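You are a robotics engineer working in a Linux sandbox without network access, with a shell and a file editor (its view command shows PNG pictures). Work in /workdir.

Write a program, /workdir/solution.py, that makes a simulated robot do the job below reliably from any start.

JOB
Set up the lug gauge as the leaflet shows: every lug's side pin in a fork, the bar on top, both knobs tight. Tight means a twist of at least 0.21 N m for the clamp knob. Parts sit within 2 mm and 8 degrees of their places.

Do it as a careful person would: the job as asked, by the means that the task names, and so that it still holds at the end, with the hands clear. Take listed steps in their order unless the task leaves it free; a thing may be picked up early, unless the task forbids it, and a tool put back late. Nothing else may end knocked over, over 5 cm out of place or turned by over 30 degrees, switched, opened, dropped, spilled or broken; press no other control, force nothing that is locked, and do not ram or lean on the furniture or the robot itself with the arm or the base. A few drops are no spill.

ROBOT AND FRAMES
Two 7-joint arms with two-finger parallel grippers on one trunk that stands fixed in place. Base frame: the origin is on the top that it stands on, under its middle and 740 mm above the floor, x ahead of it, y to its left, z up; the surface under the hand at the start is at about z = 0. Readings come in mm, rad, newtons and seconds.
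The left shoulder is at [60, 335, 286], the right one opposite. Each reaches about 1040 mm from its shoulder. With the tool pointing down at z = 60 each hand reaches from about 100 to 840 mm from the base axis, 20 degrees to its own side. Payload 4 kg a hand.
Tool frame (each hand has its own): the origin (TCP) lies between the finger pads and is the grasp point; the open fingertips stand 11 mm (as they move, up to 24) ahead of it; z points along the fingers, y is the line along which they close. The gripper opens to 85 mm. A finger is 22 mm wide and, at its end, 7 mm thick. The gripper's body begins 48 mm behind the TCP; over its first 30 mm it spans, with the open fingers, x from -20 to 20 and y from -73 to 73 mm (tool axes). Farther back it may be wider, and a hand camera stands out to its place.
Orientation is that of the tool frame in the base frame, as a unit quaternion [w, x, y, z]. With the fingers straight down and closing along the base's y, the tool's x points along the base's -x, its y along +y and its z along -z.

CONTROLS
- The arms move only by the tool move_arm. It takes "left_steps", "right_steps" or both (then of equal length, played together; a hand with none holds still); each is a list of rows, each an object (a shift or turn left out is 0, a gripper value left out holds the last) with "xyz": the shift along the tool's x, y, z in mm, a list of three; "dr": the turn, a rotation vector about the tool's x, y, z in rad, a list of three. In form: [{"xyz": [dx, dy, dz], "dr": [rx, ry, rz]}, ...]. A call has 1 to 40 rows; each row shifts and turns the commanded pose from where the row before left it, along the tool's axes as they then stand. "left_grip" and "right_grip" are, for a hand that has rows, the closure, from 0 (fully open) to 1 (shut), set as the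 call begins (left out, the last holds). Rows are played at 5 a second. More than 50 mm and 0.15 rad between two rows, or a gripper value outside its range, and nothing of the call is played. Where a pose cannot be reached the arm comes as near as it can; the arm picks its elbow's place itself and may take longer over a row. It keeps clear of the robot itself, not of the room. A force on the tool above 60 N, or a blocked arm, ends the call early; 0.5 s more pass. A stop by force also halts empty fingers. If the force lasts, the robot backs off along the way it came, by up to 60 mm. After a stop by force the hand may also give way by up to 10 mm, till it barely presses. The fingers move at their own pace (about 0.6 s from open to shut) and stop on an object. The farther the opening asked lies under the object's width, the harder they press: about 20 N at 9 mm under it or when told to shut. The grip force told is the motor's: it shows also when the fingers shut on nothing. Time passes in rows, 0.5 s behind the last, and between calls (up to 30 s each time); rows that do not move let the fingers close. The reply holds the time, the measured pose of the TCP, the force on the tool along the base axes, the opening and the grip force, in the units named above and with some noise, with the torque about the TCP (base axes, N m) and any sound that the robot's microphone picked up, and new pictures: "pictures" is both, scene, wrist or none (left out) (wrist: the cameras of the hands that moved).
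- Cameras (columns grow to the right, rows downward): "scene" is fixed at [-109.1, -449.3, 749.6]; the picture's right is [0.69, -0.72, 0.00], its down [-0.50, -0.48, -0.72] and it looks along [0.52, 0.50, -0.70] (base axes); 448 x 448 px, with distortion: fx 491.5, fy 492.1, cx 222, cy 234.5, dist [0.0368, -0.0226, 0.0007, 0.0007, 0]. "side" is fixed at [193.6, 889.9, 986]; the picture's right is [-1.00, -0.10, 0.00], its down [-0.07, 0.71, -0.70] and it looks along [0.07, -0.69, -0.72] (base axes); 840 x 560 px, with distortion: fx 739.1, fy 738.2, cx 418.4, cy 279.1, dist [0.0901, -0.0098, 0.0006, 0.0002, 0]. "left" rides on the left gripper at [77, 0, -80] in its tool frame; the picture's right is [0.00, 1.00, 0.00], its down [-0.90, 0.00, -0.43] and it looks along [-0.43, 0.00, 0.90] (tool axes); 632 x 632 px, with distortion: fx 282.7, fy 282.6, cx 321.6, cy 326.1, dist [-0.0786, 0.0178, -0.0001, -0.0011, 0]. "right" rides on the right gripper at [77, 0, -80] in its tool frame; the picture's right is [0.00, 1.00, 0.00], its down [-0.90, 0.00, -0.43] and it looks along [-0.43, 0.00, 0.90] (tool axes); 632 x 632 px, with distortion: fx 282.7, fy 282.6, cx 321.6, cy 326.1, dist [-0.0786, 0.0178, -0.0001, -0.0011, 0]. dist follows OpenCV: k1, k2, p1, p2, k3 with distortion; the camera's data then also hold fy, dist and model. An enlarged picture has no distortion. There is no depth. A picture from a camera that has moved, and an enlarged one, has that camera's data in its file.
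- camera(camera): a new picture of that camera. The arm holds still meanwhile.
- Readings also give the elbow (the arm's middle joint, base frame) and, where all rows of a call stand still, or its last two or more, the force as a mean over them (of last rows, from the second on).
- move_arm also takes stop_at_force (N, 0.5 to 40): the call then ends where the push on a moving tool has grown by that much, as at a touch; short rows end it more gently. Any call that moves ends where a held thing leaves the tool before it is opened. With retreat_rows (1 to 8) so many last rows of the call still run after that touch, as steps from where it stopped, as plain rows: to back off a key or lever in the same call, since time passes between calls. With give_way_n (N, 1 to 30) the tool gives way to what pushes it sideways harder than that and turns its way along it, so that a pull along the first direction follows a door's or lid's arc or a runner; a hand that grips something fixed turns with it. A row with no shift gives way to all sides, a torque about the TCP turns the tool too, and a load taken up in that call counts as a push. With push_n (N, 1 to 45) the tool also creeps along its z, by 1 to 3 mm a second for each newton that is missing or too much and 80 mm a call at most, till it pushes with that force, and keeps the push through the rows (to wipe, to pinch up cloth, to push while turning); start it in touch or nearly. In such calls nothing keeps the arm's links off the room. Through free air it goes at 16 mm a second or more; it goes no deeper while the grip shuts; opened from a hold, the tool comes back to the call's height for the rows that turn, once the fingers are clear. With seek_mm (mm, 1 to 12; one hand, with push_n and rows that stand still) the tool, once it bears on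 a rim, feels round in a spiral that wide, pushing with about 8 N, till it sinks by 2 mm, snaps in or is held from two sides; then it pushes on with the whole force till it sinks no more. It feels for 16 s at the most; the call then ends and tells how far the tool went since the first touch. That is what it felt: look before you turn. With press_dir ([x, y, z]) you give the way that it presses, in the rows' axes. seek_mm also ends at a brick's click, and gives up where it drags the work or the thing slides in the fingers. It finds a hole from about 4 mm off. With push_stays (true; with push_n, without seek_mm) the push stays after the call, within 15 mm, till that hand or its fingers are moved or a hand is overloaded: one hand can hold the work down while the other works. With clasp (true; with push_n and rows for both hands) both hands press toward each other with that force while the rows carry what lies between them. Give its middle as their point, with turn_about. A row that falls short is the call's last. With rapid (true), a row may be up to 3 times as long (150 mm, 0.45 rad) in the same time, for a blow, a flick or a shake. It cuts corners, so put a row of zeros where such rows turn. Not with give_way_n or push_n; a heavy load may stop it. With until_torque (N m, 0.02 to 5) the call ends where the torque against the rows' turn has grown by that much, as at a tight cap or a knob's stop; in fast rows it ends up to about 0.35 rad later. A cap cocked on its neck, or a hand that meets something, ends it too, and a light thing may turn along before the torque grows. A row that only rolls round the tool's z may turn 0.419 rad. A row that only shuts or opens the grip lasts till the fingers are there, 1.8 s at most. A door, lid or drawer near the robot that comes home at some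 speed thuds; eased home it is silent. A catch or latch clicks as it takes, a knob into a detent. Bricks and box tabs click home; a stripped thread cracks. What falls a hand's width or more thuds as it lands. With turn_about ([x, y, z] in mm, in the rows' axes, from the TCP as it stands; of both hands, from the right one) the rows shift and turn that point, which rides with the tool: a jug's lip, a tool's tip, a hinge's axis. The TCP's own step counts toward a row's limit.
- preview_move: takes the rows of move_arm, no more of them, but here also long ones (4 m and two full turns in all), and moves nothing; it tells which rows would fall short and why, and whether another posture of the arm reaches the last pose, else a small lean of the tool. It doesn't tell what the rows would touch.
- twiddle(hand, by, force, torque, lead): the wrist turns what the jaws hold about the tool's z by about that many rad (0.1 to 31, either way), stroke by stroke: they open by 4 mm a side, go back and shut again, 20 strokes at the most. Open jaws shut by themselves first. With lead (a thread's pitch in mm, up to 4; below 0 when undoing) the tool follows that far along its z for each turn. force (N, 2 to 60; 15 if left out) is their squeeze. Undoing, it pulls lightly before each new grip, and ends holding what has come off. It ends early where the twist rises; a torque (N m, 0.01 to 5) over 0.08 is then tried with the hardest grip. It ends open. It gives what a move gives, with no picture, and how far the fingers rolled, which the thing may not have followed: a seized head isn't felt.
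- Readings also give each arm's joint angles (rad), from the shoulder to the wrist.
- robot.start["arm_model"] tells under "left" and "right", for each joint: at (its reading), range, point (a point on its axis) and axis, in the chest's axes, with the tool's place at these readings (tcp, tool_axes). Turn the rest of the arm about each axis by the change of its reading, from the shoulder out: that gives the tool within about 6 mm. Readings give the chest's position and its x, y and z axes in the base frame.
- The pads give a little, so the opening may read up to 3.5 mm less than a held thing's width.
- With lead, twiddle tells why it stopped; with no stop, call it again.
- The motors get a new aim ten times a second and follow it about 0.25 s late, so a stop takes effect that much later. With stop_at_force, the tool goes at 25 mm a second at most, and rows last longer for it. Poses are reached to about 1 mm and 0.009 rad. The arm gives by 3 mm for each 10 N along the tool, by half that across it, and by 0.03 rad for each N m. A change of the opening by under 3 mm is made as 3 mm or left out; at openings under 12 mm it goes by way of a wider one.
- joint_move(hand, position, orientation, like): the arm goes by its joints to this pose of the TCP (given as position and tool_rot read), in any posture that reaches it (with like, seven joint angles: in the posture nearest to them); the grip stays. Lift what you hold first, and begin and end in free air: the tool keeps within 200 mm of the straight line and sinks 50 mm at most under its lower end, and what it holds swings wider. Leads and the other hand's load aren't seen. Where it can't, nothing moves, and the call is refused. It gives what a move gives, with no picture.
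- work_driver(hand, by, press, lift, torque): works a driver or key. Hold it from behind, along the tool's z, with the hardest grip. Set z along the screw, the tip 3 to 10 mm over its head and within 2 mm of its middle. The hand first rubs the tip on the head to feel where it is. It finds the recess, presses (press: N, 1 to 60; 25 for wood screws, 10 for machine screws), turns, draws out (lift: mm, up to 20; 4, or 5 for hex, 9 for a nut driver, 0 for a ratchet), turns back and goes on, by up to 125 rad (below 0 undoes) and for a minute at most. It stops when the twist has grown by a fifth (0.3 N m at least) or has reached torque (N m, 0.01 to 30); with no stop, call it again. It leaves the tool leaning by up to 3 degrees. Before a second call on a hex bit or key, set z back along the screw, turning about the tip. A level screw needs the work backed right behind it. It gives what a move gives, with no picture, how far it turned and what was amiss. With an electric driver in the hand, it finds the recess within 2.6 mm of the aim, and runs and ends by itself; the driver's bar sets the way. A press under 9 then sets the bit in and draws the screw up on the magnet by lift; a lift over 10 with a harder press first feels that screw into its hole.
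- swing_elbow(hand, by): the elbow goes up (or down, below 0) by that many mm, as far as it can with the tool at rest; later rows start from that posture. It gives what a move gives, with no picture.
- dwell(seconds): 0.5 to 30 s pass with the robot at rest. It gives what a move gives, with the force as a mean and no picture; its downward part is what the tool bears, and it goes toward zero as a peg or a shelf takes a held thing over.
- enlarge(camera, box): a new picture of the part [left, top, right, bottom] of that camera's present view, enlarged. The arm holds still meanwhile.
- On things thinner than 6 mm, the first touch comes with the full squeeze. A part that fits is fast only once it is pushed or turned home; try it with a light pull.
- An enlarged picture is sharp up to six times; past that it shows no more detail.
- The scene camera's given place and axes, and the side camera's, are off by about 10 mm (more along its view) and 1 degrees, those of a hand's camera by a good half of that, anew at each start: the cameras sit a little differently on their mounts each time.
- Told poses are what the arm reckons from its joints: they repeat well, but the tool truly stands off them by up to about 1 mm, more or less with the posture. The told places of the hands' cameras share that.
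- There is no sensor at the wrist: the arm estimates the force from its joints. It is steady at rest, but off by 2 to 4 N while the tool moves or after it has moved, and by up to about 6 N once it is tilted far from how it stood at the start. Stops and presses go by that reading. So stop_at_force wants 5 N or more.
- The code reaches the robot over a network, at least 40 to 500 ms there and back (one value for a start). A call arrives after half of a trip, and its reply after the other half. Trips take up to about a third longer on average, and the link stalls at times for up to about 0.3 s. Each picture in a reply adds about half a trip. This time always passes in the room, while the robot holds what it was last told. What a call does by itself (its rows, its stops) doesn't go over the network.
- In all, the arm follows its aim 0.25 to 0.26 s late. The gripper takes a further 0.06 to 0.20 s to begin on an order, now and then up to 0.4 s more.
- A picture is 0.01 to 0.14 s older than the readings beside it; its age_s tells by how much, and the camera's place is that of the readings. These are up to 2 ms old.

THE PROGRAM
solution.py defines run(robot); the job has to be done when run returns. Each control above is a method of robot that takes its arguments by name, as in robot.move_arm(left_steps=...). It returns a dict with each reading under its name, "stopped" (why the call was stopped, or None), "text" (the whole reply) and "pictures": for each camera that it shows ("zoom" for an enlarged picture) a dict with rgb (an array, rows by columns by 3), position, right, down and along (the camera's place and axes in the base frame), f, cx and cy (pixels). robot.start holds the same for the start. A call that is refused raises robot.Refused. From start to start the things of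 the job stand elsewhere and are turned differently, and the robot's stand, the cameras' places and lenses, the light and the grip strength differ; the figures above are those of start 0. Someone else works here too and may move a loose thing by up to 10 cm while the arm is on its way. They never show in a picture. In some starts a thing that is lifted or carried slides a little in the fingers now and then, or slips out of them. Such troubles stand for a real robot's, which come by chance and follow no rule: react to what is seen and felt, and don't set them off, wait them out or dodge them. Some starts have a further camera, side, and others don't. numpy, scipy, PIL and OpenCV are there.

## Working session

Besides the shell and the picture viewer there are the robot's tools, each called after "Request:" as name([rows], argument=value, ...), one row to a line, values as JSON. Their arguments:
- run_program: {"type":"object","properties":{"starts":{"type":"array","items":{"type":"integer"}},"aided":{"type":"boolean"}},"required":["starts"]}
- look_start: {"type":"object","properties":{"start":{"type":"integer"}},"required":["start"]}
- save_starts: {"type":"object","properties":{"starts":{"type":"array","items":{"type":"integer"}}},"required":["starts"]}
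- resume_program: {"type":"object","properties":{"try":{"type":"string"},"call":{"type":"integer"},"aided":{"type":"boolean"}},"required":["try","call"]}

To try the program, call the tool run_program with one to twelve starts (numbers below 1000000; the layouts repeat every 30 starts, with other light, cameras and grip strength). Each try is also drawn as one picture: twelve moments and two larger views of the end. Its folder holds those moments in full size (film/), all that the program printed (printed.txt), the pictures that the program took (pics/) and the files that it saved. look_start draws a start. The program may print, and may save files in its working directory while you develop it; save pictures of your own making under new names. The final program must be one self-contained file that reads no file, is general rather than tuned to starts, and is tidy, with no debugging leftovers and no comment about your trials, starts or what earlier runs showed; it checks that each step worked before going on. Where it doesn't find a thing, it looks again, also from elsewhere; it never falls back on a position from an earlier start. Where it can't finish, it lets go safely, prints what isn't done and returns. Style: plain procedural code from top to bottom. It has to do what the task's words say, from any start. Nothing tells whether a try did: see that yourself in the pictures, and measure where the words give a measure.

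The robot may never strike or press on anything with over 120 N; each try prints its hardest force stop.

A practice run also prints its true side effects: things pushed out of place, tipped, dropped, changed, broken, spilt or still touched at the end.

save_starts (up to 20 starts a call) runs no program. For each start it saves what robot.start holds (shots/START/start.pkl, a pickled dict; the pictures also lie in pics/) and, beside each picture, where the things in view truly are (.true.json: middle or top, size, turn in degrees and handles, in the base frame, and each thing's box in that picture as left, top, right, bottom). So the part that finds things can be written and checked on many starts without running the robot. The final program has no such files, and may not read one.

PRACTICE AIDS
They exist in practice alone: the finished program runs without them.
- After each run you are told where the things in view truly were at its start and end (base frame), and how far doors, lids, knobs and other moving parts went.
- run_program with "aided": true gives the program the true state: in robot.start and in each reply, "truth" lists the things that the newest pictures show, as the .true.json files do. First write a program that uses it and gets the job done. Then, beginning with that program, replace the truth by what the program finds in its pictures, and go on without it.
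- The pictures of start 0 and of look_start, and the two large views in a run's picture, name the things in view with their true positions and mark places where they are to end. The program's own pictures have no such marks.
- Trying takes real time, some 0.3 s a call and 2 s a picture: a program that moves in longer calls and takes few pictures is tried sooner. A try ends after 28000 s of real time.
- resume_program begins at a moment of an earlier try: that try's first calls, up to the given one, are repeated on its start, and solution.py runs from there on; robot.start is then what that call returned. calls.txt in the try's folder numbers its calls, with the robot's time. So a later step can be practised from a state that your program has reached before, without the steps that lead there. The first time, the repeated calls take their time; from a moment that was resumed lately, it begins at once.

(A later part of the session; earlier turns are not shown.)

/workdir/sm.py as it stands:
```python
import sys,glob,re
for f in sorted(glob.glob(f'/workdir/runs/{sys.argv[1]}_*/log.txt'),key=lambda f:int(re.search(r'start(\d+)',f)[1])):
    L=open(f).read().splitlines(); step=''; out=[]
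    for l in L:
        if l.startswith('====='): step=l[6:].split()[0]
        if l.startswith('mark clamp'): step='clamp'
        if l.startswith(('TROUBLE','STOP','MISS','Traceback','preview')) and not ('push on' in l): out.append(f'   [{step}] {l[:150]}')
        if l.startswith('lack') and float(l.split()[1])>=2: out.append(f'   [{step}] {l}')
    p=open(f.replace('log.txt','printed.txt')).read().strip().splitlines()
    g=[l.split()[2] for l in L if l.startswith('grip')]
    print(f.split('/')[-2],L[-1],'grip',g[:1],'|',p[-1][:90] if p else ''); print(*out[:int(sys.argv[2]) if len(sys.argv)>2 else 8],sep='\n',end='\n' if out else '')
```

Request:
run_program(starts=[0,1,12,20,21,29,6,8])

```text
start 0: the program ran to its end; ended at 1281 s after 540 calls; force stops 0; side effects: none; picture: runs/019_start0/film.png
truly, at the start (base frame, mm): gauge base middle [335.0, -20.0, 42.0], turned -90.0 degrees; plated lug middle [247.0, 92.0, 18.0], turned -46.0 degrees; plated lug middle [257.0, 142.0, 18.0], turned 98.0 degrees; plated lug middle [390.0, 203.0, 22.0], turned 88.0 degrees; nest block middle [139.0, 101.0, 16.0], turned 140.0 degrees; plated lug middle [372.0, -206.0, 22.0], turned 137.0 degrees; plated lug middle [322.0, -225.0, 22.0], turned 160.0 degrees; plated lug middle [262.0, -225.0, 22.0], turned -174.0 degrees; nest block middle [213.0, -143.0, 20.0], turned -23.0 degrees; gauge bar middle [422.0, -20.0, 23.0], turned -90.0 degrees; clamp knob middle [279.0, 326.0, 8.0], turned 0.0 degrees; clamp knob middle [429.0, -274.0, 18.0], turned -16.0 degrees; gauge leaflet middle [569.0, -20.0, 133.0], turned -90.0 degrees; gauge kit board middle [310.0, -20.0, 9.0], turned -90.0 degrees; yellow cloth middle [319.0, -552.0,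 18.0], its own corners [[252.0, -486.0, 1.0], [216.0, -571.0, 21.0], [419.0, -581.0, 3.0], [354.0, -450.0, 1.0]], 34% lying open
truly, at the end (base frame, mm): gauge base middle [335.0, -20.0, 42.0], turned -90.0 degrees; plated lug middle [336.0, 3.0, 46.0], turned -179.0 degrees; plated lug middle [336.0, 68.0, 46.0], turned -180.0 degrees; plated lug middle [335.0, 35.0, 46.0], turned 180.0 degrees; nest block middle [333.0, 35.0, 36.0], turned -90.0 degrees; plated lug middle [336.0, -75.0, 46.0], turned -180.0 degrees; plated lug middle [336.0, -42.0, 46.0], turned -180.0 degrees; plated lug middle [336.0, -108.0, 46.0], turned 180.0 degrees; nest block middle [333.0, -75.0, 36.0], turned -90.0 degrees; gauge bar middle [345.0, -20.0, 55.0], turned -90.0 degrees; clamp knob middle [344.0, -148.0, 67.0], turned -174.0 degrees; clamp knob middle [344.0, 108.0, 68.0], turned 25.0 degrees; yellow cloth middle [319.0, -552.0, 18.0], its own corners [[252.0, -486.0, 1.0], [216.0, -571.0, 21.0], [419.0, -581.0, 3.0], [354.0, -450.0, 1.0]], 34% lying open; white tray middle [555.0, 530.0, 15.0], turned -90.0 degrees
Setback: stopped in row 6 (left hand): the held thing left the tool; the commanded pose is now the measured one
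Setback: the bar part does not go into its seat
Setback: the part is not between the fingers
Setback: the part or its seat is not as expected
The gauge is set up and both knobs are tight.

start 1: the program ran to its end; ended at 927 s after 431 calls; force stops 0; side effects: none; picture: runs/019_start1/film.png
truly, at the start (base frame, mm): gauge base middle [361.0, 8.0, 42.0], turned -85.0 degrees; plated lug middle [402.0, 187.0, 22.0], turned -113.0 degrees; plated lug middle [448.0, 200.0, 18.0], turned 65.0 degrees; plated lug middle [332.0, 191.0, 22.0], turned -164.0 degrees; nest block middle [224.0, 111.0, 20.0], turned 88.0 degrees; plated lug middle [471.0, -176.0, 18.0], turned -86.0 degrees; plated lug middle [366.0, -197.0, 22.0], turned 165.0 degrees; plated lug middle [306.0, -203.0, 22.0], turned -169.0 degrees; nest block middle [253.0, -125.0, 20.0], turned -16.0 degrees; gauge bar middle [447.0, 16.0, 23.0], turned -85.0 degrees; clamp knob middle [288.0, 274.0, 18.0], turned -108.0 degrees; clamp knob middle [428.0, -330.0, 9.0], turned 54.0 degrees; gauge leaflet middle [620.0, 48.0, 133.0], turned -90.0 degrees; gauge kit board middle [336.0, 5.0, 9.0], turned -85.0 degrees
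truly, at the end (base frame, mm): gauge base middle [361.0, 8.0, 42.0], turned -85.0 degrees; plated lug middle [353.0, 95.0, 46.0], turned -174.0 degrees; plated lug middle [359.0, 30.0, 46.0], turned -175.0 degrees; plated lug middle [356.0, 63.0, 46.0], turned -175.0 degrees; nest block middle [353.0, 63.0, 36.0], turned -85.0 degrees; plated lug middle [363.0, -14.0, 46.0], turned -173.0 degrees; plated lug middle [366.0, -47.0, 46.0], turned -175.0 degrees; plated lug middle [369.0, -80.0, 46.0], turned -174.0 degrees; nest block middle [363.0, -47.0, 36.0], turned -85.0 degrees; gauge bar middle [370.0, 9.0, 55.0], turned -85.0 degrees; clamp knob middle [381.0, -119.0, 67.0], turned -38.0 degrees; clamp knob middle [358.0, 136.0, 68.0], turned 100.0 degrees; yellow cloth middle [369.0, -552.0, 18.0], its own corners [[302.0, -486.0, 1.0], [266.0, -571.0, 21.0], [470.0, -581.0, 3.0], [404.0, -450.0, 1.0]], 34% lying open; white tray middle [605.0, 530.0, 15.0], turned -90.0 degrees
Setback: the knob part does not go into its seat
The gauge is set up and both knobs are tight.

start 12: the program ran to its end; ended at 904 s after 354 calls; force stops 0; side effects: none; picture: runs/019_start12/film.png
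truly, at the start (base frame, mm): gauge base middle [335.0, 30.0, 42.0], turned -90.0 degrees; plated lug middle [263.0, 6.0, 18.0], turned 87.0 degrees; plated lug middle [322.0, 235.0, 22.0], turned -160.0 degrees; plated lug middle [262.0, 235.0, 22.0], turned 174.0 degrees; nest block middle [200.0, 102.0, 20.0], turned 151.0 degrees; plated lug middle [422.0, -163.0, 18.0], turned 119.0 degrees; plated lug middle [266.0, -181.0, 22.0], turned 152.0 degrees; plated lug middle [261.0, -67.0, 18.0], turned -161.0 degrees; nest block middle [157.0, -147.0, 17.0], turned 89.0 degrees; gauge bar middle [422.0, 30.0, 23.0], turned -90.0 degrees; clamp knob middle [424.0, 331.0, 18.0], turned 44.0 degrees; clamp knob middle [370.0, -309.0, 12.0], turned -130.0 degrees; gauge leaflet middle [570.0, 30.0, 133.0], turned -90.0 degrees; gauge kit board middle [310.0, 30.0, 9.0], turned -90.0 degrees; white tray middle [555.0, 580.0, 15.0], turned -90.0 degrees
truly, at the end (base frame, mm): gauge base middle [335.0, 30.0, 42.0], turned -90.0 degrees; plated lug middle [336.0, 118.0, 46.0], turned -180.0 degrees; plated lug middle [336.0, 85.0, 46.0], turned -180.0 degrees; plated lug middle [336.0, 52.0, 46.0], turned 180.0 degrees; nest block middle [333.0, 85.0, 36.0], turned -90.0 degrees; plated lug middle [336.0, -24.0, 46.0], turned -180.0 degrees; plated lug middle [336.0, 9.0, 46.0], turned -180.0 degrees; plated lug middle [335.0, -58.0, 46.0], turned -180.0 degrees; nest block middle [333.0, -25.0, 36.0], turned -90.0 degrees; gauge bar middle [345.0, 30.0, 55.0], turned -90.0 degrees; clamp knob middle [344.0, -98.0, 67.0], turned -109.0 degrees; clamp knob middle [344.0, 158.0, 67.0], turned 58.0 degrees; yellow cloth middle [319.0, -502.0, 18.0], its own corners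 [[252.0, -436.0, 1.0], [216.0, -521.0, 21.0], [419.0, -531.0, 3.0], [354.0, -400.0, 1.0]], 34% lying open; white tray middle [555.0, 580.0, 15.0], turned -90.0 degrees
The gauge is set up and both knobs are tight.

start 20: the program ran to its end; ended at 1223 s after 419 calls; force stops 0; side effects: none; picture: runs/019_start20/film.png
truly, at the start (base frame, mm): gauge base middle [335.0, -70.0, 42.0], turned -90.0 degrees; plated lug middle [386.0, 135.0, 22.0], turned 166.0 degrees; plated lug middle [322.0, 135.0, 22.0], turned -160.0 degrees; plated lug middle [430.0, 115.0, 18.0], turned -169.0 degrees; nest block middle [171.0, 128.0, 20.0], turned 13.0 degrees; plated lug middle [362.0, -269.0, 24.0], turned 6.0 degrees; plated lug middle [254.0, -73.0, 18.0], turned 180.0 degrees; plated lug middle [424.0, -248.0, 18.0], turned 141.0 degrees; nest block middle [234.0, -164.0, 20.0], turned -59.0 degrees; gauge bar middle [422.0, -70.0, 23.0], turned -90.0 degrees; clamp knob middle [339.0, 285.0, 8.0], turned 146.0 degrees; clamp knob middle [279.0, -346.0, 18.0], turned 99.0 degrees; gauge leaflet middle [571.0, -72.0, 133.0], turned -91.0 degrees; gauge kit board middle [310.0, -70.0, 9.0], turned -90.0 degrees
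truly, at the end (base frame, mm): gauge base middle [335.0, -70.0, 42.0], turned -90.0 degrees; plated lug middle [336.0, 18.0, 46.0], turned 180.0 degrees; plated lug middle [335.0, -14.0, 46.0], turned 179.0 degrees; plated lug middle [335.0, -48.0, 46.0], turned 180.0 degrees; nest block middle [333.0, -14.0, 36.0], turned -90.0 degrees; plated lug middle [335.0, -125.0, 46.0], turned -180.0 degrees; plated lug middle [335.0, -158.0, 46.0], turned -180.0 degrees; plated lug middle [335.0, -92.0, 46.0], turned -180.0 degrees; nest block middle [332.0, -125.0, 36.0], turned -90.0 degrees; gauge bar middle [344.0, -69.0, 55.0], turned -90.0 degrees; clamp knob middle [344.0, -198.0, 67.0], turned 13.0 degrees; clamp knob middle [344.0, 58.0, 67.0], turned 110.0 degrees; yellow cloth middle [319.0, -602.0, 18.0], its own corners [[252.0, -536.0, 1.0], [216.0, -621.0, 21.0], [419.0, -631.0, 3.0], [354.0, -500.0, 1.0]], 34% lying open; white tray middle [555.0, 480.0, 15.0], turned -90.0 degrees
Setback: the bar part does not go into its seat
The gauge is set up and both knobs are tight.

start 21: the program ran to its end; ended at 1130 s after 477 calls; force stops 0; side effects: none; picture: runs/019_start21/film.png
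truly, at the start (base frame, mm): gauge base middle [335.0, 30.0, 42.0], turned -90.0 degrees; plated lug middle [246.0, 186.0, 18.0], turned -119.0 degrees; plated lug middle [322.0, 235.0, 22.0], turned -160.0 degrees; plated lug middle [434.0, 237.0, 18.0], turned -166.0 degrees; nest block middle [167.0, 149.0, 19.0], turned -99.0 degrees; plated lug middle [425.0, -155.0, 20.0], turned 83.0 degrees; plated lug middle [257.0, 70.0, 18.0], turned -82.0 degrees; plated lug middle [259.0, -113.0, 18.0], turned 90.0 degrees; nest block middle [171.0, -150.0, 20.0], turned 109.0 degrees; gauge bar middle [422.0, 30.0, 23.0], turned -90.0 degrees; clamp knob middle [250.0, 309.0, 18.0], turned 66.0 degrees; clamp knob middle [350.0, -294.0, 18.0], turned 92.0 degrees; gauge leaflet middle [570.0, 30.0, 133.0], turned -90.0 degrees; gauge kit board middle [310.0, 30.0, 9.0], turned -90.0 degrees; white tray middle [555.0, 580.0, 15.0], turned -90.0 degrees
truly, at the end (base frame, mm): gauge base middle [335.0, 30.0, 42.0], turned -90.0 degrees; plated lug middle [335.0, 52.0, 46.0], turned -180.0 degrees; plated lug middle [336.0, 85.0, 46.0], turned 180.0 degrees; plated lug middle [336.0, 118.0, 46.0], turned 180.0 degrees; nest block middle [332.0, 85.0, 36.0], turned -90.0 degrees; plated lug middle [336.0, -57.0, 46.0], turned -180.0 degrees; plated lug middle [335.0, -25.0, 46.0], turned -180.0 degrees; plated lug middle [336.0, 8.0, 46.0], turned -180.0 degrees; nest block middle [333.0, -25.0, 36.0], turned -90.0 degrees; gauge bar middle [344.0, 31.0, 55.0], turned -90.0 degrees; clamp knob middle [344.0, -98.0, 67.0], turned -69.0 degrees; clamp knob middle [344.0, 158.0, 68.0], turned -177.0 degrees; yellow cloth middle [319.0, -502.0, 18.0], its own corners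 [[252.0, -436.0, 1.0], [216.0, -521.0, 21.0], [419.0, -531.0, 3.0], [354.0, -400.0, 1.0]], 34% lying open; white tray middle [555.0, 580.0, 15.0], turned -90.0 degrees
Setback: no black part was found
Setback: the knob part does not go into its seat
The gauge is set up and both knobs are tight.

start 29: the program ran to its end; ended at 953 s after 632 calls; force stops 0; side effects: none; picture: runs/019_start29/film.png
truly, at the start (base frame, mm): gauge base middle [313.0, 23.0, 42.0], turned 87.0 degrees; plated lug middle [431.0, 212.0, 18.0], turned 100.0 degrees; plated lug middle [350.0, 227.0, 22.0], turned 137.0 degrees; plated lug middle [274.0, 205.0, 20.0], turned 116.0 degrees; nest block middle [167.0, 208.0, 18.0], turned 116.0 degrees; plated lug middle [353.0, -172.0, 22.0], turned -160.0 degrees; plated lug middle [435.0, -145.0, 18.0], turned 98.0 degrees; plated lug middle [271.0, -178.0, 22.0], turned -53.0 degrees; nest block middle [232.0, -36.0, 20.0], turned -90.0 degrees; gauge bar middle [427.0, 38.0, 23.0], turned -90.0 degrees; clamp knob middle [354.0, 292.0, 18.0], turned 54.0 degrees; clamp knob middle [381.0, -242.0, 18.0], turned 167.0 degrees; gauge leaflet middle [577.0, 52.0, 133.0], turned -91.0 degrees; gauge kit board middle [315.0, 38.0, 9.0], turned -90.0 degrees
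truly, at the end (base frame, mm): gauge base middle [313.0, 23.0, 42.0], turned 87.0 degrees; plated lug middle [310.0, -32.0, 46.0], turned -3.0 degrees; plated lug middle [308.0, -65.0, 46.0], turned -3.0 degrees; plated lug middle [312.0, 1.0, 46.0], turned -3.0 degrees; nest block middle [312.0, -32.0, 36.0], turned 87.0 degrees; plated lug middle [318.0, 111.0, 46.0], turned -4.0 degrees; plated lug middle [314.0, 45.0, 46.0], turned -3.0 degrees; plated lug middle [316.0, 78.0, 46.0], turned -3.0 degrees; nest block middle [319.0, 78.0, 36.0], turned 87.0 degrees; gauge bar middle [304.0, 24.0, 55.0], turned -93.0 degrees; clamp knob middle [406.0, 37.0, 18.0], turned 59.0 degrees; clamp knob middle [297.0, -104.0, 75.0], turned -123.0 degrees; yellow cloth middle [319.0, -502.0, 18.0], its own corners [[252.0, -436.0, 1.0], [216.0, -521.0, 21.0], [419.0, -531.0, 3.0], [354.0, -400.0, 1.0]], 34% lying open; white tray middle [555.0, 580.0, 15.0], turned -90.0 degrees
Setback: the bar part does not go into its seat
Setback: the knob part does not go into its seat
Setback: the knob part does not go into its seat
Setback: the knob part does not go into its seat
Setback: the knob part does not go into its seat
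Setback: the knob part does not go into its seat
Setback: the knob part does not go into its seat
Not done. Parts not set: knob - the knobs may not be tight.

start 6: the program ran to its end; ended at 95 s after 47 calls; force stops 0; side effects: none; picture: runs/019_start6/film.png
truly, at the start (base frame, mm): gauge base middle [335.0, 30.0, 42.0], turned -90.0 degrees; plated lug middle [412.0, 249.0, 22.0], turned -161.0 degrees; plated lug middle [322.0, 235.0, 22.0], turned -160.0 degrees; plated lug middle [260.0, 134.0, 18.0], turned 134.0 degrees; nest block middle [154.0, 214.0, 18.0], turned 162.0 degrees; plated lug middle [258.0, -81.0, 18.0], turned 15.0 degrees; plated lug middle [418.0, -162.0, 18.0], turned -95.0 degrees; plated lug middle [247.0, -147.0, 22.0], turned 150.0 degrees; nest block middle [203.0, 8.0, 20.0], turned -146.0 degrees; gauge bar middle [422.0, 30.0, 23.0], turned -90.0 degrees; clamp knob middle [437.0, 296.0, 18.0], turned -55.0 degrees; clamp knob middle [352.0, -326.0, 8.0], turned 51.0 degrees; gauge leaflet middle [570.0, 30.0, 133.0], turned -90.0 degrees; gauge kit board middle [310.0, 30.0, 9.0], turned -90.0 degrees
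truly, at the end (base frame, mm): gauge base middle [335.0, 30.0, 42.0], turned -90.0 degrees; plated lug middle [412.0, 249.0, 22.0], turned -161.0 degrees; plated lug middle [322.0, 235.0, 22.0], turned -160.0 degrees; plated lug middle [260.0, 134.0, 18.0], turned 134.0 degrees; nest block middle [154.0, 214.0, 18.0], turned 162.0 degrees; plated lug middle [258.0, -81.0, 18.0], turned 15.0 degrees; plated lug middle [418.0, -162.0, 18.0], turned -95.0 degrees; plated lug middle [247.0, -147.0, 22.0], turned 150.0 degrees; nest block middle [203.0, 8.0, 20.0], turned -146.0 degrees; gauge bar middle [422.0, 30.0, 23.0], turned -90.0 degrees; clamp knob middle [437.0, 296.0, 18.0], turned -55.0 degrees; clamp knob middle [352.0, -326.0, 8.0], turned 51.0 degrees; yellow cloth middle [319.0, -502.0, 18.0], its own corners [[252.0, -436.0, 1.0], [216.0, -521.0, 21.0], [420.0, -531.0, 3.0], [354.0, -400.0, 1.0]], 34% lying open; white tray middle [555.0, 580.0, 15.0], turned -90.0 degrees
Setback: the arm fell short of its aim
Setback: the arm fell short of its aim
Setback: the arm fell short of its aim
Setback: the arm fell short of its aim
Setback: the arm fell short of its aim
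Setback: the arm fell short of its aim
Not done. Parts not set: red, white, gold, gold, gold, black, black, black, bar, knob, knob - the knobs may not be tight.

start 8: the program ran to its end; ended at 342 s after 126 calls; force stops 0; side effects: none; picture: runs/019_start8/film.png
truly, at the start (base frame, mm): gauge base middle [325.0, 14.0, 42.0], turned -92.0 degrees; plated lug middle [412.0, 232.0, 21.0], turned 123.0 degrees; plated lug middle [337.0, 199.0, 22.0], turned 118.0 degrees; plated lug middle [274.0, 205.0, 22.0], turned 90.0 degrees; nest block middle [167.0, 245.0, 20.0], turned -151.0 degrees; plated lug middle [367.0, -193.0, 22.0], turned -168.0 degrees; plated lug middle [321.0, -163.0, 22.0], turned -25.0 degrees; plated lug middle [243.0, -188.0, 22.0], turned -176.0 degrees; nest block middle [187.0, -96.0, 20.0], turned -75.0 degrees; gauge bar middle [411.0, 10.0, 23.0], turned -92.0 degrees; clamp knob middle [373.0, 352.0, 9.0], turned 174.0 degrees; clamp knob middle [308.0, -299.0, 18.0], turned 80.0 degrees; gauge leaflet middle [577.0, 45.0, 133.0], turned -90.0 degrees; gauge kit board middle [300.0, 15.0, 9.0], turned -92.0 degrees
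truly, at the end (base frame, mm): gauge base middle [325.0, 14.0, 42.0], turned -92.0 degrees; plated lug middle [412.0, 232.0, 21.0], turned 123.0 degrees; plated lug middle [337.0, 199.0, 22.0], turned 118.0 degrees; plated lug middle [274.0, 205.0, 22.0], turned 90.0 degrees; nest block middle [167.0, 245.0, 20.0], turned -151.0 degrees; plated lug middle [367.0, -193.0, 22.0], turned -168.0 degrees; plated lug middle [321.0, -163.0, 22.0], turned -25.0 degrees; plated lug middle [243.0, -188.0, 22.0], turned -176.0 degrees; nest block middle [187.0, -96.0, 20.0], turned -75.0 degrees; gauge bar middle [411.0, 10.0, 23.0], turned -92.0 degrees; clamp knob middle [373.0, 352.0, 9.0], turned 174.0 degrees; clamp knob middle [308.0, -299.0, 18.0], turned 80.0 degrees; yellow cloth middle [319.0, -502.0, 18.0], its own corners [[252.0, -436.0, 1.0], [216.0, -521.0, 21.0], [420.0, -531.0, 3.0], [354.0, -400.0, 1.0]], 34% lying open; white tray middle [555.0, 580.0, 15.0], turned -90.0 degrees
Setback: the arm fell short of its aim
Setback: the arm fell short of its aim
Setback: the arm fell short of its aim
Setback: the arm fell short of its aim
Setback: the arm fell short of its aim
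Setback: the arm fell short of its aim
Not done. Parts not set: red, white, gold, gold, gold, black, black, black, bar, knob, knob - the knobs may not be tight.
```

```bash
cd /workdir; python sm.py 019 14 | cut -c1-220; echo; cut -c1-420 runs/019_start6/log.txt | head -60
```

```text
019_start0 END 540 calls 2148 s real 121 s cpu grip ['20.0'] | The gauge is set up and both knobs are tight.
   [white] STOP stopped in row 6 (left hand): the held thing left the tool; the commanded pose is now the measured one 119.8
   [white] MISS [332.8 -75.6  73.6 -90.1 179.8] [ 48.48  86.6  -56.61] [-0.    0.   -0.84] [0.944, 0.648, -0.374, 1.604, 0.274, 0.941, -0.677] ight_wrist_force: 
   [white] TROUBLE stopped in row 6 (left hand): the held thing left the tool; the commanded pose is now the measured one 119.8
   [gold] lack0 2.04
   [black] lack0 2.4
   [bar] STOP stopped in row 1 (left hand): the force on the tool changed by as much as was asked; the commanded pose now lies on the row's line, as far along 
   [bar] lack 9.03
   [bar] STOP stopped in row 2 (left hand): the force on the tool changed by as much as was asked; the commanded pose now lies on the row's line, as far along 
   [bar] lack 9.44
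   [bar] STOP stopped in row 2 (left hand): the force on the tool changed by as much as was asked; the commanded pose now lies on the row's line, as far along 
   [bar] lack 9.18
   [bar] TROUBLE the bar part does not go into its seat 456.7
   [knob] TROUBLE the part is not between the fingers 589.0
   [knob] TROUBLE the part or its seat is not as expected 643.5
019_start1 END 431 calls 1834 s real 71 s cpu grip ['40.8'] | The gauge is set up and both knobs are tight.
   [black] lack0 2.13
   [black] lack0 2.4
   [black] lack 2.2
   [black] lack0 2.42
   [black] lack 2.42
   [black] lack0 2.27
   [black] lack 2.18
   [knob] STOP stopped in row 2 (left hand): the force on the tool changed by as much as was asked; the commanded pose now lies on the row's line, as far along 
   [knob] lack 6.08
   [knob] STOP stopped in row 2 (left hand): the force on the tool changed by as much as was asked; the commanded pose now lies on the row's line, as far along 
   [knob] lack 6.39
   [knob] STOP stopped in row 2 (left hand): the force on the tool changed by as much as was asked; the commanded pose now lies on the row's line, as far along 
   [knob] lack 6.68
   [knob] TROUBLE the knob part does not go into its seat 388.8
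019_start6 END 47 calls 174 s real 32 s cpu grip [] | Not done. Parts not set: red, white, gold, gold, gold, black, black, black, bar, knob, kno
   [red] MISS [ 97.7 197.5 130.   80.  180. ] [-5.34  3.4  -1.8 ] [0.   0.   0.01] [1.257, 0.714, -0.403, 1.477, 0.307, 1.014, -0.351]  0.3, -0.5]
   [red] TROUBLE the arm fell short of its aim 66.7
   [red] MISS [100.5 191.3 200.   79.3 180. ] [ 0.   0.  59.5] [0. 0. 0.] [1.253, 0.702, -0.408, 1.468, 0.302, 1.033, -0.347] .0, 0.8, -0.7]
   [red] TROUBLE the arm fell short of its aim 70.5
   [red] MISS [100.5 191.3 200.   79.3 180. ] [ 0.   0.  59.5] [0. 0. 0.] [1.253, 0.702, -0.408, 1.468, 0.302, 1.033, -0.347] .1, 0.8, -0.7]
   [red] TROUBLE the arm fell short of its aim 74.3
   [red] MISS [100.5 191.3 200.   79.3 180. ] [ 0.   0.  59.5] [0. 0. 0.] [1.253, 0.702, -0.408, 1.468, 0.302, 1.033, -0.347] .1, 0.7, -0.7]
   [red] TROUBLE the arm fell short of its aim 78.1
   [red] MISS [100.5 191.3 200.   79.3 180. ] [ 0.   0.  59.5] [0. 0. 0.] [1.253, 0.702, -0.407, 1.468, 0.302, 1.033, -0.347] .1, 0.7, -0.7]
   [red] TROUBLE the arm fell short of its aim 81.9
   [red] MISS [100.5 191.3 200.   79.3 180. ] [ 0.   0.  59.5] [0. 0. 0.] [1.253, 0.702, -0.408, 1.468, 0.302, 1.033, -0.347] .1, 0.8, -0.7]
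   [red] TROUBLE the arm fell short of its aim 85.8
019_start8 END 126 calls 501 s real 161 s cpu grip [] | Not done. Parts not set: red, white, gold, gold, gold, black, black, black, bar, knob, kno
   [red] MISS [110.7 228.5 130.   79.3 180. ] [-32.3   17.08  -5.2 ] [ 0.   -0.    0.06] [1.196, 0.724, -0.443, 1.456, 0.333, 1.037, -0.389] -2.0, 0.0]
   [red] TROUBLE the arm fell short of its aim 65.1
   [red] MISS [110.8 228.4 130.   79.3 180. ] [-21.45  26.34  -3.  ] [-0.   -0.    0.04] [1.414, 0.7, -0.031, 1.424, 0.024, 1.019, -0.11] 0.6, -0.3, -0.3]
   [red] TROUBLE the arm fell short of its aim 118.2
   [red] MISS [110.7 228.2 130.   79.3 180. ] [-19.75  27.7   -4.9 ] [0.   0.   0.04] [1.456, 0.696, 0.044, 1.424, -0.033, 1.019, -0.065] .0, 0.3, 0.4]
   [red] TROUBLE the arm fell short of its aim 174.4
   [red] MISS [110.5 228.3 130.   79.3 180. ] [-18.83  24.96  -4.7 ] [ 0.   -0.    0.04] [1.185, 0.754, -0.449, 1.4, 0.344, 1.068, -0.347] 1, -1.5, -0.7]
   [red] TROUBLE the arm fell short of its aim 221.5
   [red] MISS [110.7 228.5 130.   79.3 180. ] [-17.5   22.46  -2.7 ] [ 0.   -0.    0.04] [1.356, 0.714, -0.143, 1.408, 0.106, 1.026, -0.178] , -1.1, 0.0]
   [red] TROUBLE the arm fell short of its aim 277.4
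   [red] MISS [110.8 228.4 130.   79.3 180. ] [-27.    36.31  -6.  ] [0.   0.   0.06] [1.26, 0.702, -0.265, 1.442, 0.199, 1.023, -0.243] 3, -0.2, -0.5]
   [red] TROUBLE the arm fell short of its aim 332.1
019_start12 END 354 calls 1646 s real 58 s cpu grip ['32.8'] | The gauge is set up and both knobs are tight.
   [black] STOP stopped in row 2 (right hand): the force on the tool changed by as much as was asked; the commanded pose now lies on the row's line, as far along
   [black] lack0 2.12
   [bar] STOP stopped in row 1 (right hand): the force on the tool changed by as much as was asked; the commanded pose now lies on the row's line, as far along
   [bar] lack 10.77
019_start20 END 419 calls 2252 s real 81 s cpu grip ['21.7'] | The gauge is set up and both knobs are tight.
   [bar] STOP stopped in row 1 (right hand): the force on the tool changed by as much as was asked; the commanded pose now lies on the row's line, as far along
   [bar] lack 24.16
   [bar] STOP stopped in row 1 (right hand): the force on the tool changed by as much as was asked; the commanded pose now lies on the row's line, as far along
   [bar] lack 10.24
   [bar] STOP stopped in row 1 (right hand): the force on the tool changed by as much as was asked; the commanded pose now lies on the row's line, as far along
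   [bar] lack 9.75
   [bar] TROUBLE the bar part does not go into its seat 403.3
019_start21 END 477 calls 1913 s real 152 s cpu grip ['43.5'] | The gauge is set up and both knobs are tight.
   [black] TROUBLE no black part was found 338.9
   [black] STOP stopped in row 2 (right hand): the force on the tool changed by as much as was asked; the commanded pose now lies on the row's line, as far along
   [knob] STOP stopped in row 2 (left hand): the force on the tool changed by as much as was asked; the commanded pose now lies on the row's line, as far along 
   [knob] lack 5.84
   [knob] STOP stopped in row 2 (left hand): the force on the tool changed by as much as was asked; the commanded pose now lies on the row's line, as far along 
   [knob] lack 5.64
   [knob] STOP stopped in row 2 (left hand): the force on the tool changed by as much as was asked; the commanded pose now lies on the row's line, as far along 
   [knob] lack 6.22
   [knob] TROUBLE the knob part does not go into its seat 576.5
   [knob] STOP stopped in row 2 (left hand): the force on the tool changed by as much as was asked; the commanded pose now lies on the row's line, as far along 
019_start29 END 632 calls 1398 s real 131 s cpu grip ['37.4'] | Not done. Parts not set: knob - the knobs may not be tight.
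   [red] preview right hand would fall short: row 23, 24, 25, 26, 27, 28 (row 23: the arm would meet the other arm; short by 8.0 mm and 0.017 rad; another post
   [gold] STOP stopped in row 2 (left hand): the force on the tool changed by as much as was asked; the commanded pose now lies on the row's line, as far along 
   [gold] lack 5.03
   [gold] lack0 2.27
   [gold] lack 2.16
   [bar] STOP stopped in row 1 (right hand): the force on the tool changed by as much as was asked; the commanded pose now lies on the row's line, as far along
   [bar] lack 25.06
   [bar] STOP stopped in row 1 (right hand): the force on the tool changed by as much as was asked; the commanded pose now lies on the row's line, as far along
   [bar] lack 12.97
   [bar] STOP stopped in row 1 (right hand): the force on the tool changed by as much as was asked; the commanded pose now lies on the row's line, as far along
   [bar] lack 14.7
   [bar] TROUBLE the bar part does not go into its seat 402.9
   [bar] STOP stopped in row 2 (right hand): the force on the tool changed by as much as was asked; the commanded pose now lies on the row's line, as far along
   [knob] STOP stopped in row 2 (left hand): the force on the tool changed by as much as was asked; the commanded pose now lies on the row's line, as far along 

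fingers left [4.12 1.71 2.92] [ 0.89 -0.57 -0.02] 0.5782667607630779
fingers right [ 1.63 -0.34  5.3 ] [-0.2   0.07 -0.36] 0.6237091894439796
board [312.5  30.2   9.7 -90.    0. ] [0.41, 0.22, 0.57, 0.23]
base [337.3  30.4  26.5 -90.    0. ] [0.53, 0.44, 0.66, 0.44]
board cal [ 0.27 -0.2   0.15 -0.   -0.    0.    0.16 -0.21  0.01 -0.   -0.    0.    0.09 -0.92 -0.    0.07 -0.83 -0.   -0.  ] 0.6586675803292833
base [335.6  29.   27.  -90.1   0. ] [0.64, 0.64, 0.64, 0.64, 0.64, 0.64]
base [335.6  29.   27.  -90.1   0. ] [0.59, 0.44]
  shares red [0.57, 0.35]
survey red [[157, 215, 17], [174, 209, 19]]
  shares white [0.57, 0.37, 0.24, 0.21]
survey white [[204, 9, 19], [154, 214, 22], [407, 26, 34], [408, 55, 27]]
  shares gold [0.57, 0.57, 0.55, 0.53, np.float64(0.25), np.float64(0.15)]
survey gold [[261, 135, 19], [323, 235, 23], [413, 249, 22], [358, -417, 8], [327, -457, 23]]
  shares black [0.44, 0.38, 0.35, 0.35, 0.35, 0.35]
survey black [[416, -162, 21], [372, -34, 11], [373, -84, 31], [373, 126, 19], [372, 106, 8]]
  shares bar [0.77, 0.63, 0.62]
survey bar [[424, 30, 24], [424, -3, 24], [423, 63, 29]]
  shares knob [0.59, 0.53, 0.28, 0.27, 0.16, np.float64(0.15)]
survey knob [[353, -326, 7], [439, 296, 19], [260, -86, 10], [253, -137, 5], [373, 167, 1]]
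mark step 20 d 2
===== red 30.4
MISS [ 97.7 197.5 130.   80.  180. ] [-5.34  3.4  -1.8 ] [0.   0.   0.01] [1.257, 0.714, -0.403, 1.477, 0.307, 1.014, -0.351]  0.3, -0.5]
right_ft_torque: [-0.13, -0.04, -0.03]
right_width: 85.1
right_finger_force: 0.0
right_joint angles: [1.257, 0.714, -0.403, 1.477, 0.307, 1.014, -0.351]
right_elbow: [150.1, -72.0, 606.0]
right hand out of reach, approached as far as the arm can: row 25 (row 25: the arm would meet the other arm; short by 7.0 mm and 0.017 rad)
right joints allow a turn about the tool's z of: [3.316, 0.0]
chest position: [-0.1, 0.1, 285.8]
chest axes: [[1.0, 0.0, 0.0], [0.0, 1.0, 0.0], [0.0, 0.0, 1.0]]
TROUBLE the arm fell short of its aim 66.7
MISS [100.5 191.3 200.   79.3 180. ] [ 0.   0.  59.5] [0. 0. 0.] [1.253, 0.702, -0.408, 1.468, 0.302, 1.033, -0.347] .0, 0.8, -0.7]
right_ft_torque: [-0.16, -0.15, -0.07]
right_width: 85.1
right_finger_force: 0.1
right_joint angles: [1.253, 0.702, -0.408, 1.468, 0.302, 1.033, -0.347]
right_elbow: [150.0, -76.0, 609.1]
right hand out of reach, approached as far as the arm can: row 1 (row 1: the arm would meet the other arm; short by 30.0 mm and 0.0 rad)
right joints allow a turn about the tool's z of: [3.316, 0.0]
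chest position: [-0.1, 0.1, 285.8]
chest axes: [[1.0, 0.0, 0.0], [0.0, 1.0, 0.0], [0.0, 0.0, 1.0]]
TROUBLE the arm fell short of its aim 70.5
MISS [100.5 191.3 200.   79.3 180. ] [ 0.   0.  59.5] [0. 0. 0.] [1.253, 0.702, -0.408, 1.468, 0.302, 1.033, -0.347] .1, 0.8, -0.7]
right_ft_torque: [-0.16, -0.14, -0.07]
right_width: 85.1
right_finger_force: 0.1
right_joint angles: [1.253, 0.702, -0.408, 1.468, 0.302, 1.033, -0.347]
right_elbow: [150.0, -76.0, 609.1]
right hand out of reach, approached as far as the arm can: row 1 (row 1: the arm would meet the other arm; short by 30.0 mm and 0.0 rad)
right joints allow a turn about the tool's z of: [3.316, 0.0]
chest position: [-0.1, 0.1, 285.8]
chest axes: [[1.0, 0.0, 0.0], [0.0, 1.0, 0.0], [0.0, 0.0, 1.0]]
TROUBLE the arm fell short of its aim 74.3
MISS [100.5 191.3 200.   79.3 180. ] [ 0.   0.  59.5] [0. 0. 0.] [1.253, 0.702, -0.408, 1.468, 0.302, 1.033, -0.347] .1, 0.7, -0.7]
right_ft_torque: [-0.16, -0.15, -0.07]
right_width: 85.1
right_finger_force: 0.2
right_joint angles: [1.253, 0.702, -0.408, 1.468, 0.302, 1.033, -0.347]
right_elbow: [150.0, -76.0, 609.1]
```

```bash
cd /workdir && cut -c1-420 runs/019_start8/log.txt | head -60
```

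```text
fingers left [ 3.56 -2.56  9.53] [-0.22 -0.21  0.15] 0.6466972571056505
fingers right [ 1.68  2.64 -0.22] [0.17 0.21 0.43] 0.5344073826406364
board [302.3  14.7   9.6 -92.4   0. ] [0.47, 0.29, 0.64, 0.29]
base [327.   13.9  26.1 -92.4   0. ] [0.51, 0.43, 0.64, 0.45]
board cal [ 0.01 -0.05  0.   -0.    0.    0.    0.13 -0.05 -0.07 -0.   -0.    0.    0.23 -0.19 -0.    0.2  -0.13 -0.    0.03] 0.6466683205083865
base [325.5  12.6  26.3 -92.4   0. ] [0.67, 0.67, 0.67, 0.67, 0.67, 0.67]
base [325.5  12.6  26.4 -92.4   0. ] [0.62, 0.47]
  shares red [0.58, 0.35]
survey red [[170, 245, 19], [186, 254, 22]]
  shares white [0.41, 0.36, 0.25, 0.23]
survey white [[170, 245, 19], [185, -99, 17], [399, 17, 29]]
  shares gold [0.6, 0.58, 0.52, np.float64(0.24), np.float64(0.17), np.float64(0.16)]
survey gold [[414, 233, 22], [339, 200, 23], [277, 205, 23], [361, -417, 9], [327, -460, 14]]
  shares black [0.6, 0.6, 0.36, 0.35, 0.34, 0.34]
survey black [[245, -188, 21], [370, -194, 22], [364, 37, 20], [367, 95, 26], [362, 12, 5]]
  shares bar [0.81, 0.65, 0.65]
survey bar [[414, 10, 24], [413, -23, 24], [415, 40, 30]]
  shares knob [0.6, 0.57, 0.28, 0.17, 0.15, 0.15]
survey knob [[311, -300, 17], [375, 352, 11], [319, -167, 5], [367, 146, 3], [367, 65, 7]]
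mark step 20 d 2
===== red 33.2
MISS [110.7 228.5 130.   79.3 180. ] [-32.3   17.08  -5.2 ] [ 0.   -0.    0.06] [1.196, 0.724, -0.443, 1.456, 0.333, 1.037, -0.389] -2.0, 0.0]
right_ft_torque: [0.27, 0.08, 0.07]
right_width: 85.3
right_finger_force: 0.0
right_joint angles: [1.196, 0.724, -0.443, 1.456, 0.333, 1.037, -0.389]
right_elbow: [166.8, -75.0, 602.9]
right hand out of reach, approached as far as the arm can: row 25 (row 25: the arm would meet the other arm; short by 35.0 mm and 0.052 rad)
right joints allow a turn about the tool's z of: [3.316, -0.175]
chest position: [-0.0, 0.1, 285.7]
chest axes: [[1.0, 0.0, 0.0], [0.0, 1.0, 0.0], [0.0, 0.0, 1.0]]
TROUBLE the arm fell short of its aim 65.1
base [326.8  13.7  27.  -92.4   0. ] [0.56, 0.46, 0.72, 0.47]
base [325.8  14.3  26.3 -92.4   0. ] [0.72, 0.72, 0.72, 0.72, 0.72, 0.72]
base [325.8  14.3  26.3 -92.4   0. ] [0.66, 0.51]
  shares red [0.57, 0.35]
survey red [[170, 245, 20]]
  shares white [0.53, 0.41, 0.25, 0.24, 0.23]
survey white [[189, -97, 19], [170, 244, 19], [399, 98, 39], [397, 37, 36], [400, -10, 14]]
  shares gold [0.57, 0.47, 0.42, np.float64(0.29), np.float64(0.23), np.float64(0.18)]
survey gold [[339, 200, 23], [277, 205, 22], [413, 231, 25], [366, -411, 23], [319, -474, 4]]
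  shares black [0.68, 0.56, 0.52, 0.33, 0.31, 0.3]
survey black [[370, -193, 21], [245, -187, 20], [323, -163, 22], [363, 1, 20], [360, -76, 11]]
  shares bar [0.84, 0.73, 0.69, 0.69]
survey bar [[414, 10, 25], [413, -23, 25], [416, 43, 25]]
  shares knob [0.61, 0.51, 0.33, 0.28, 0.27, 0.24]
survey knob [[311, -299, 17], [375, 352, 10], [321, -169, 18], [370, -192, 14], [418, 136, 23]]
mark step 42 d 4
===== red 89.1
MISS [110.8 228.4 130.   79.3 180. ] [-21.45  26.34  -3.  ] [-0.   -0.    0.04] [1.414, 0.7, -0.031, 1.424, 0.024, 1.019, -0.11] 0.6, -0.3, -0.3]
right_ft_torque: [0.23, -0.26, 0.0]
right_width: 85.3
right_finger_force: 0.0
right_joint angles: [1.414, 0.7, -0.031, 1.424, 0.024, 1.019, -0.11]
right_elbow: [108.1, -62.9, 607.9]
right hand out of reach, approached as far as the arm can: row 11 (row 11: the arm would meet the other arm; short by 33.0 mm and 0.035 rad)
right joints allow a turn about the tool's z of: [3.316, 0.0]
chest position: [-0.0, 0.1, 285.7]
chest axes: [[1.0, 0.0, 0.0], [0.0, 1.0, 0.0], [0.0, 0.0, 1.0]]
TROUBLE the arm fell short of its aim 118.2
```

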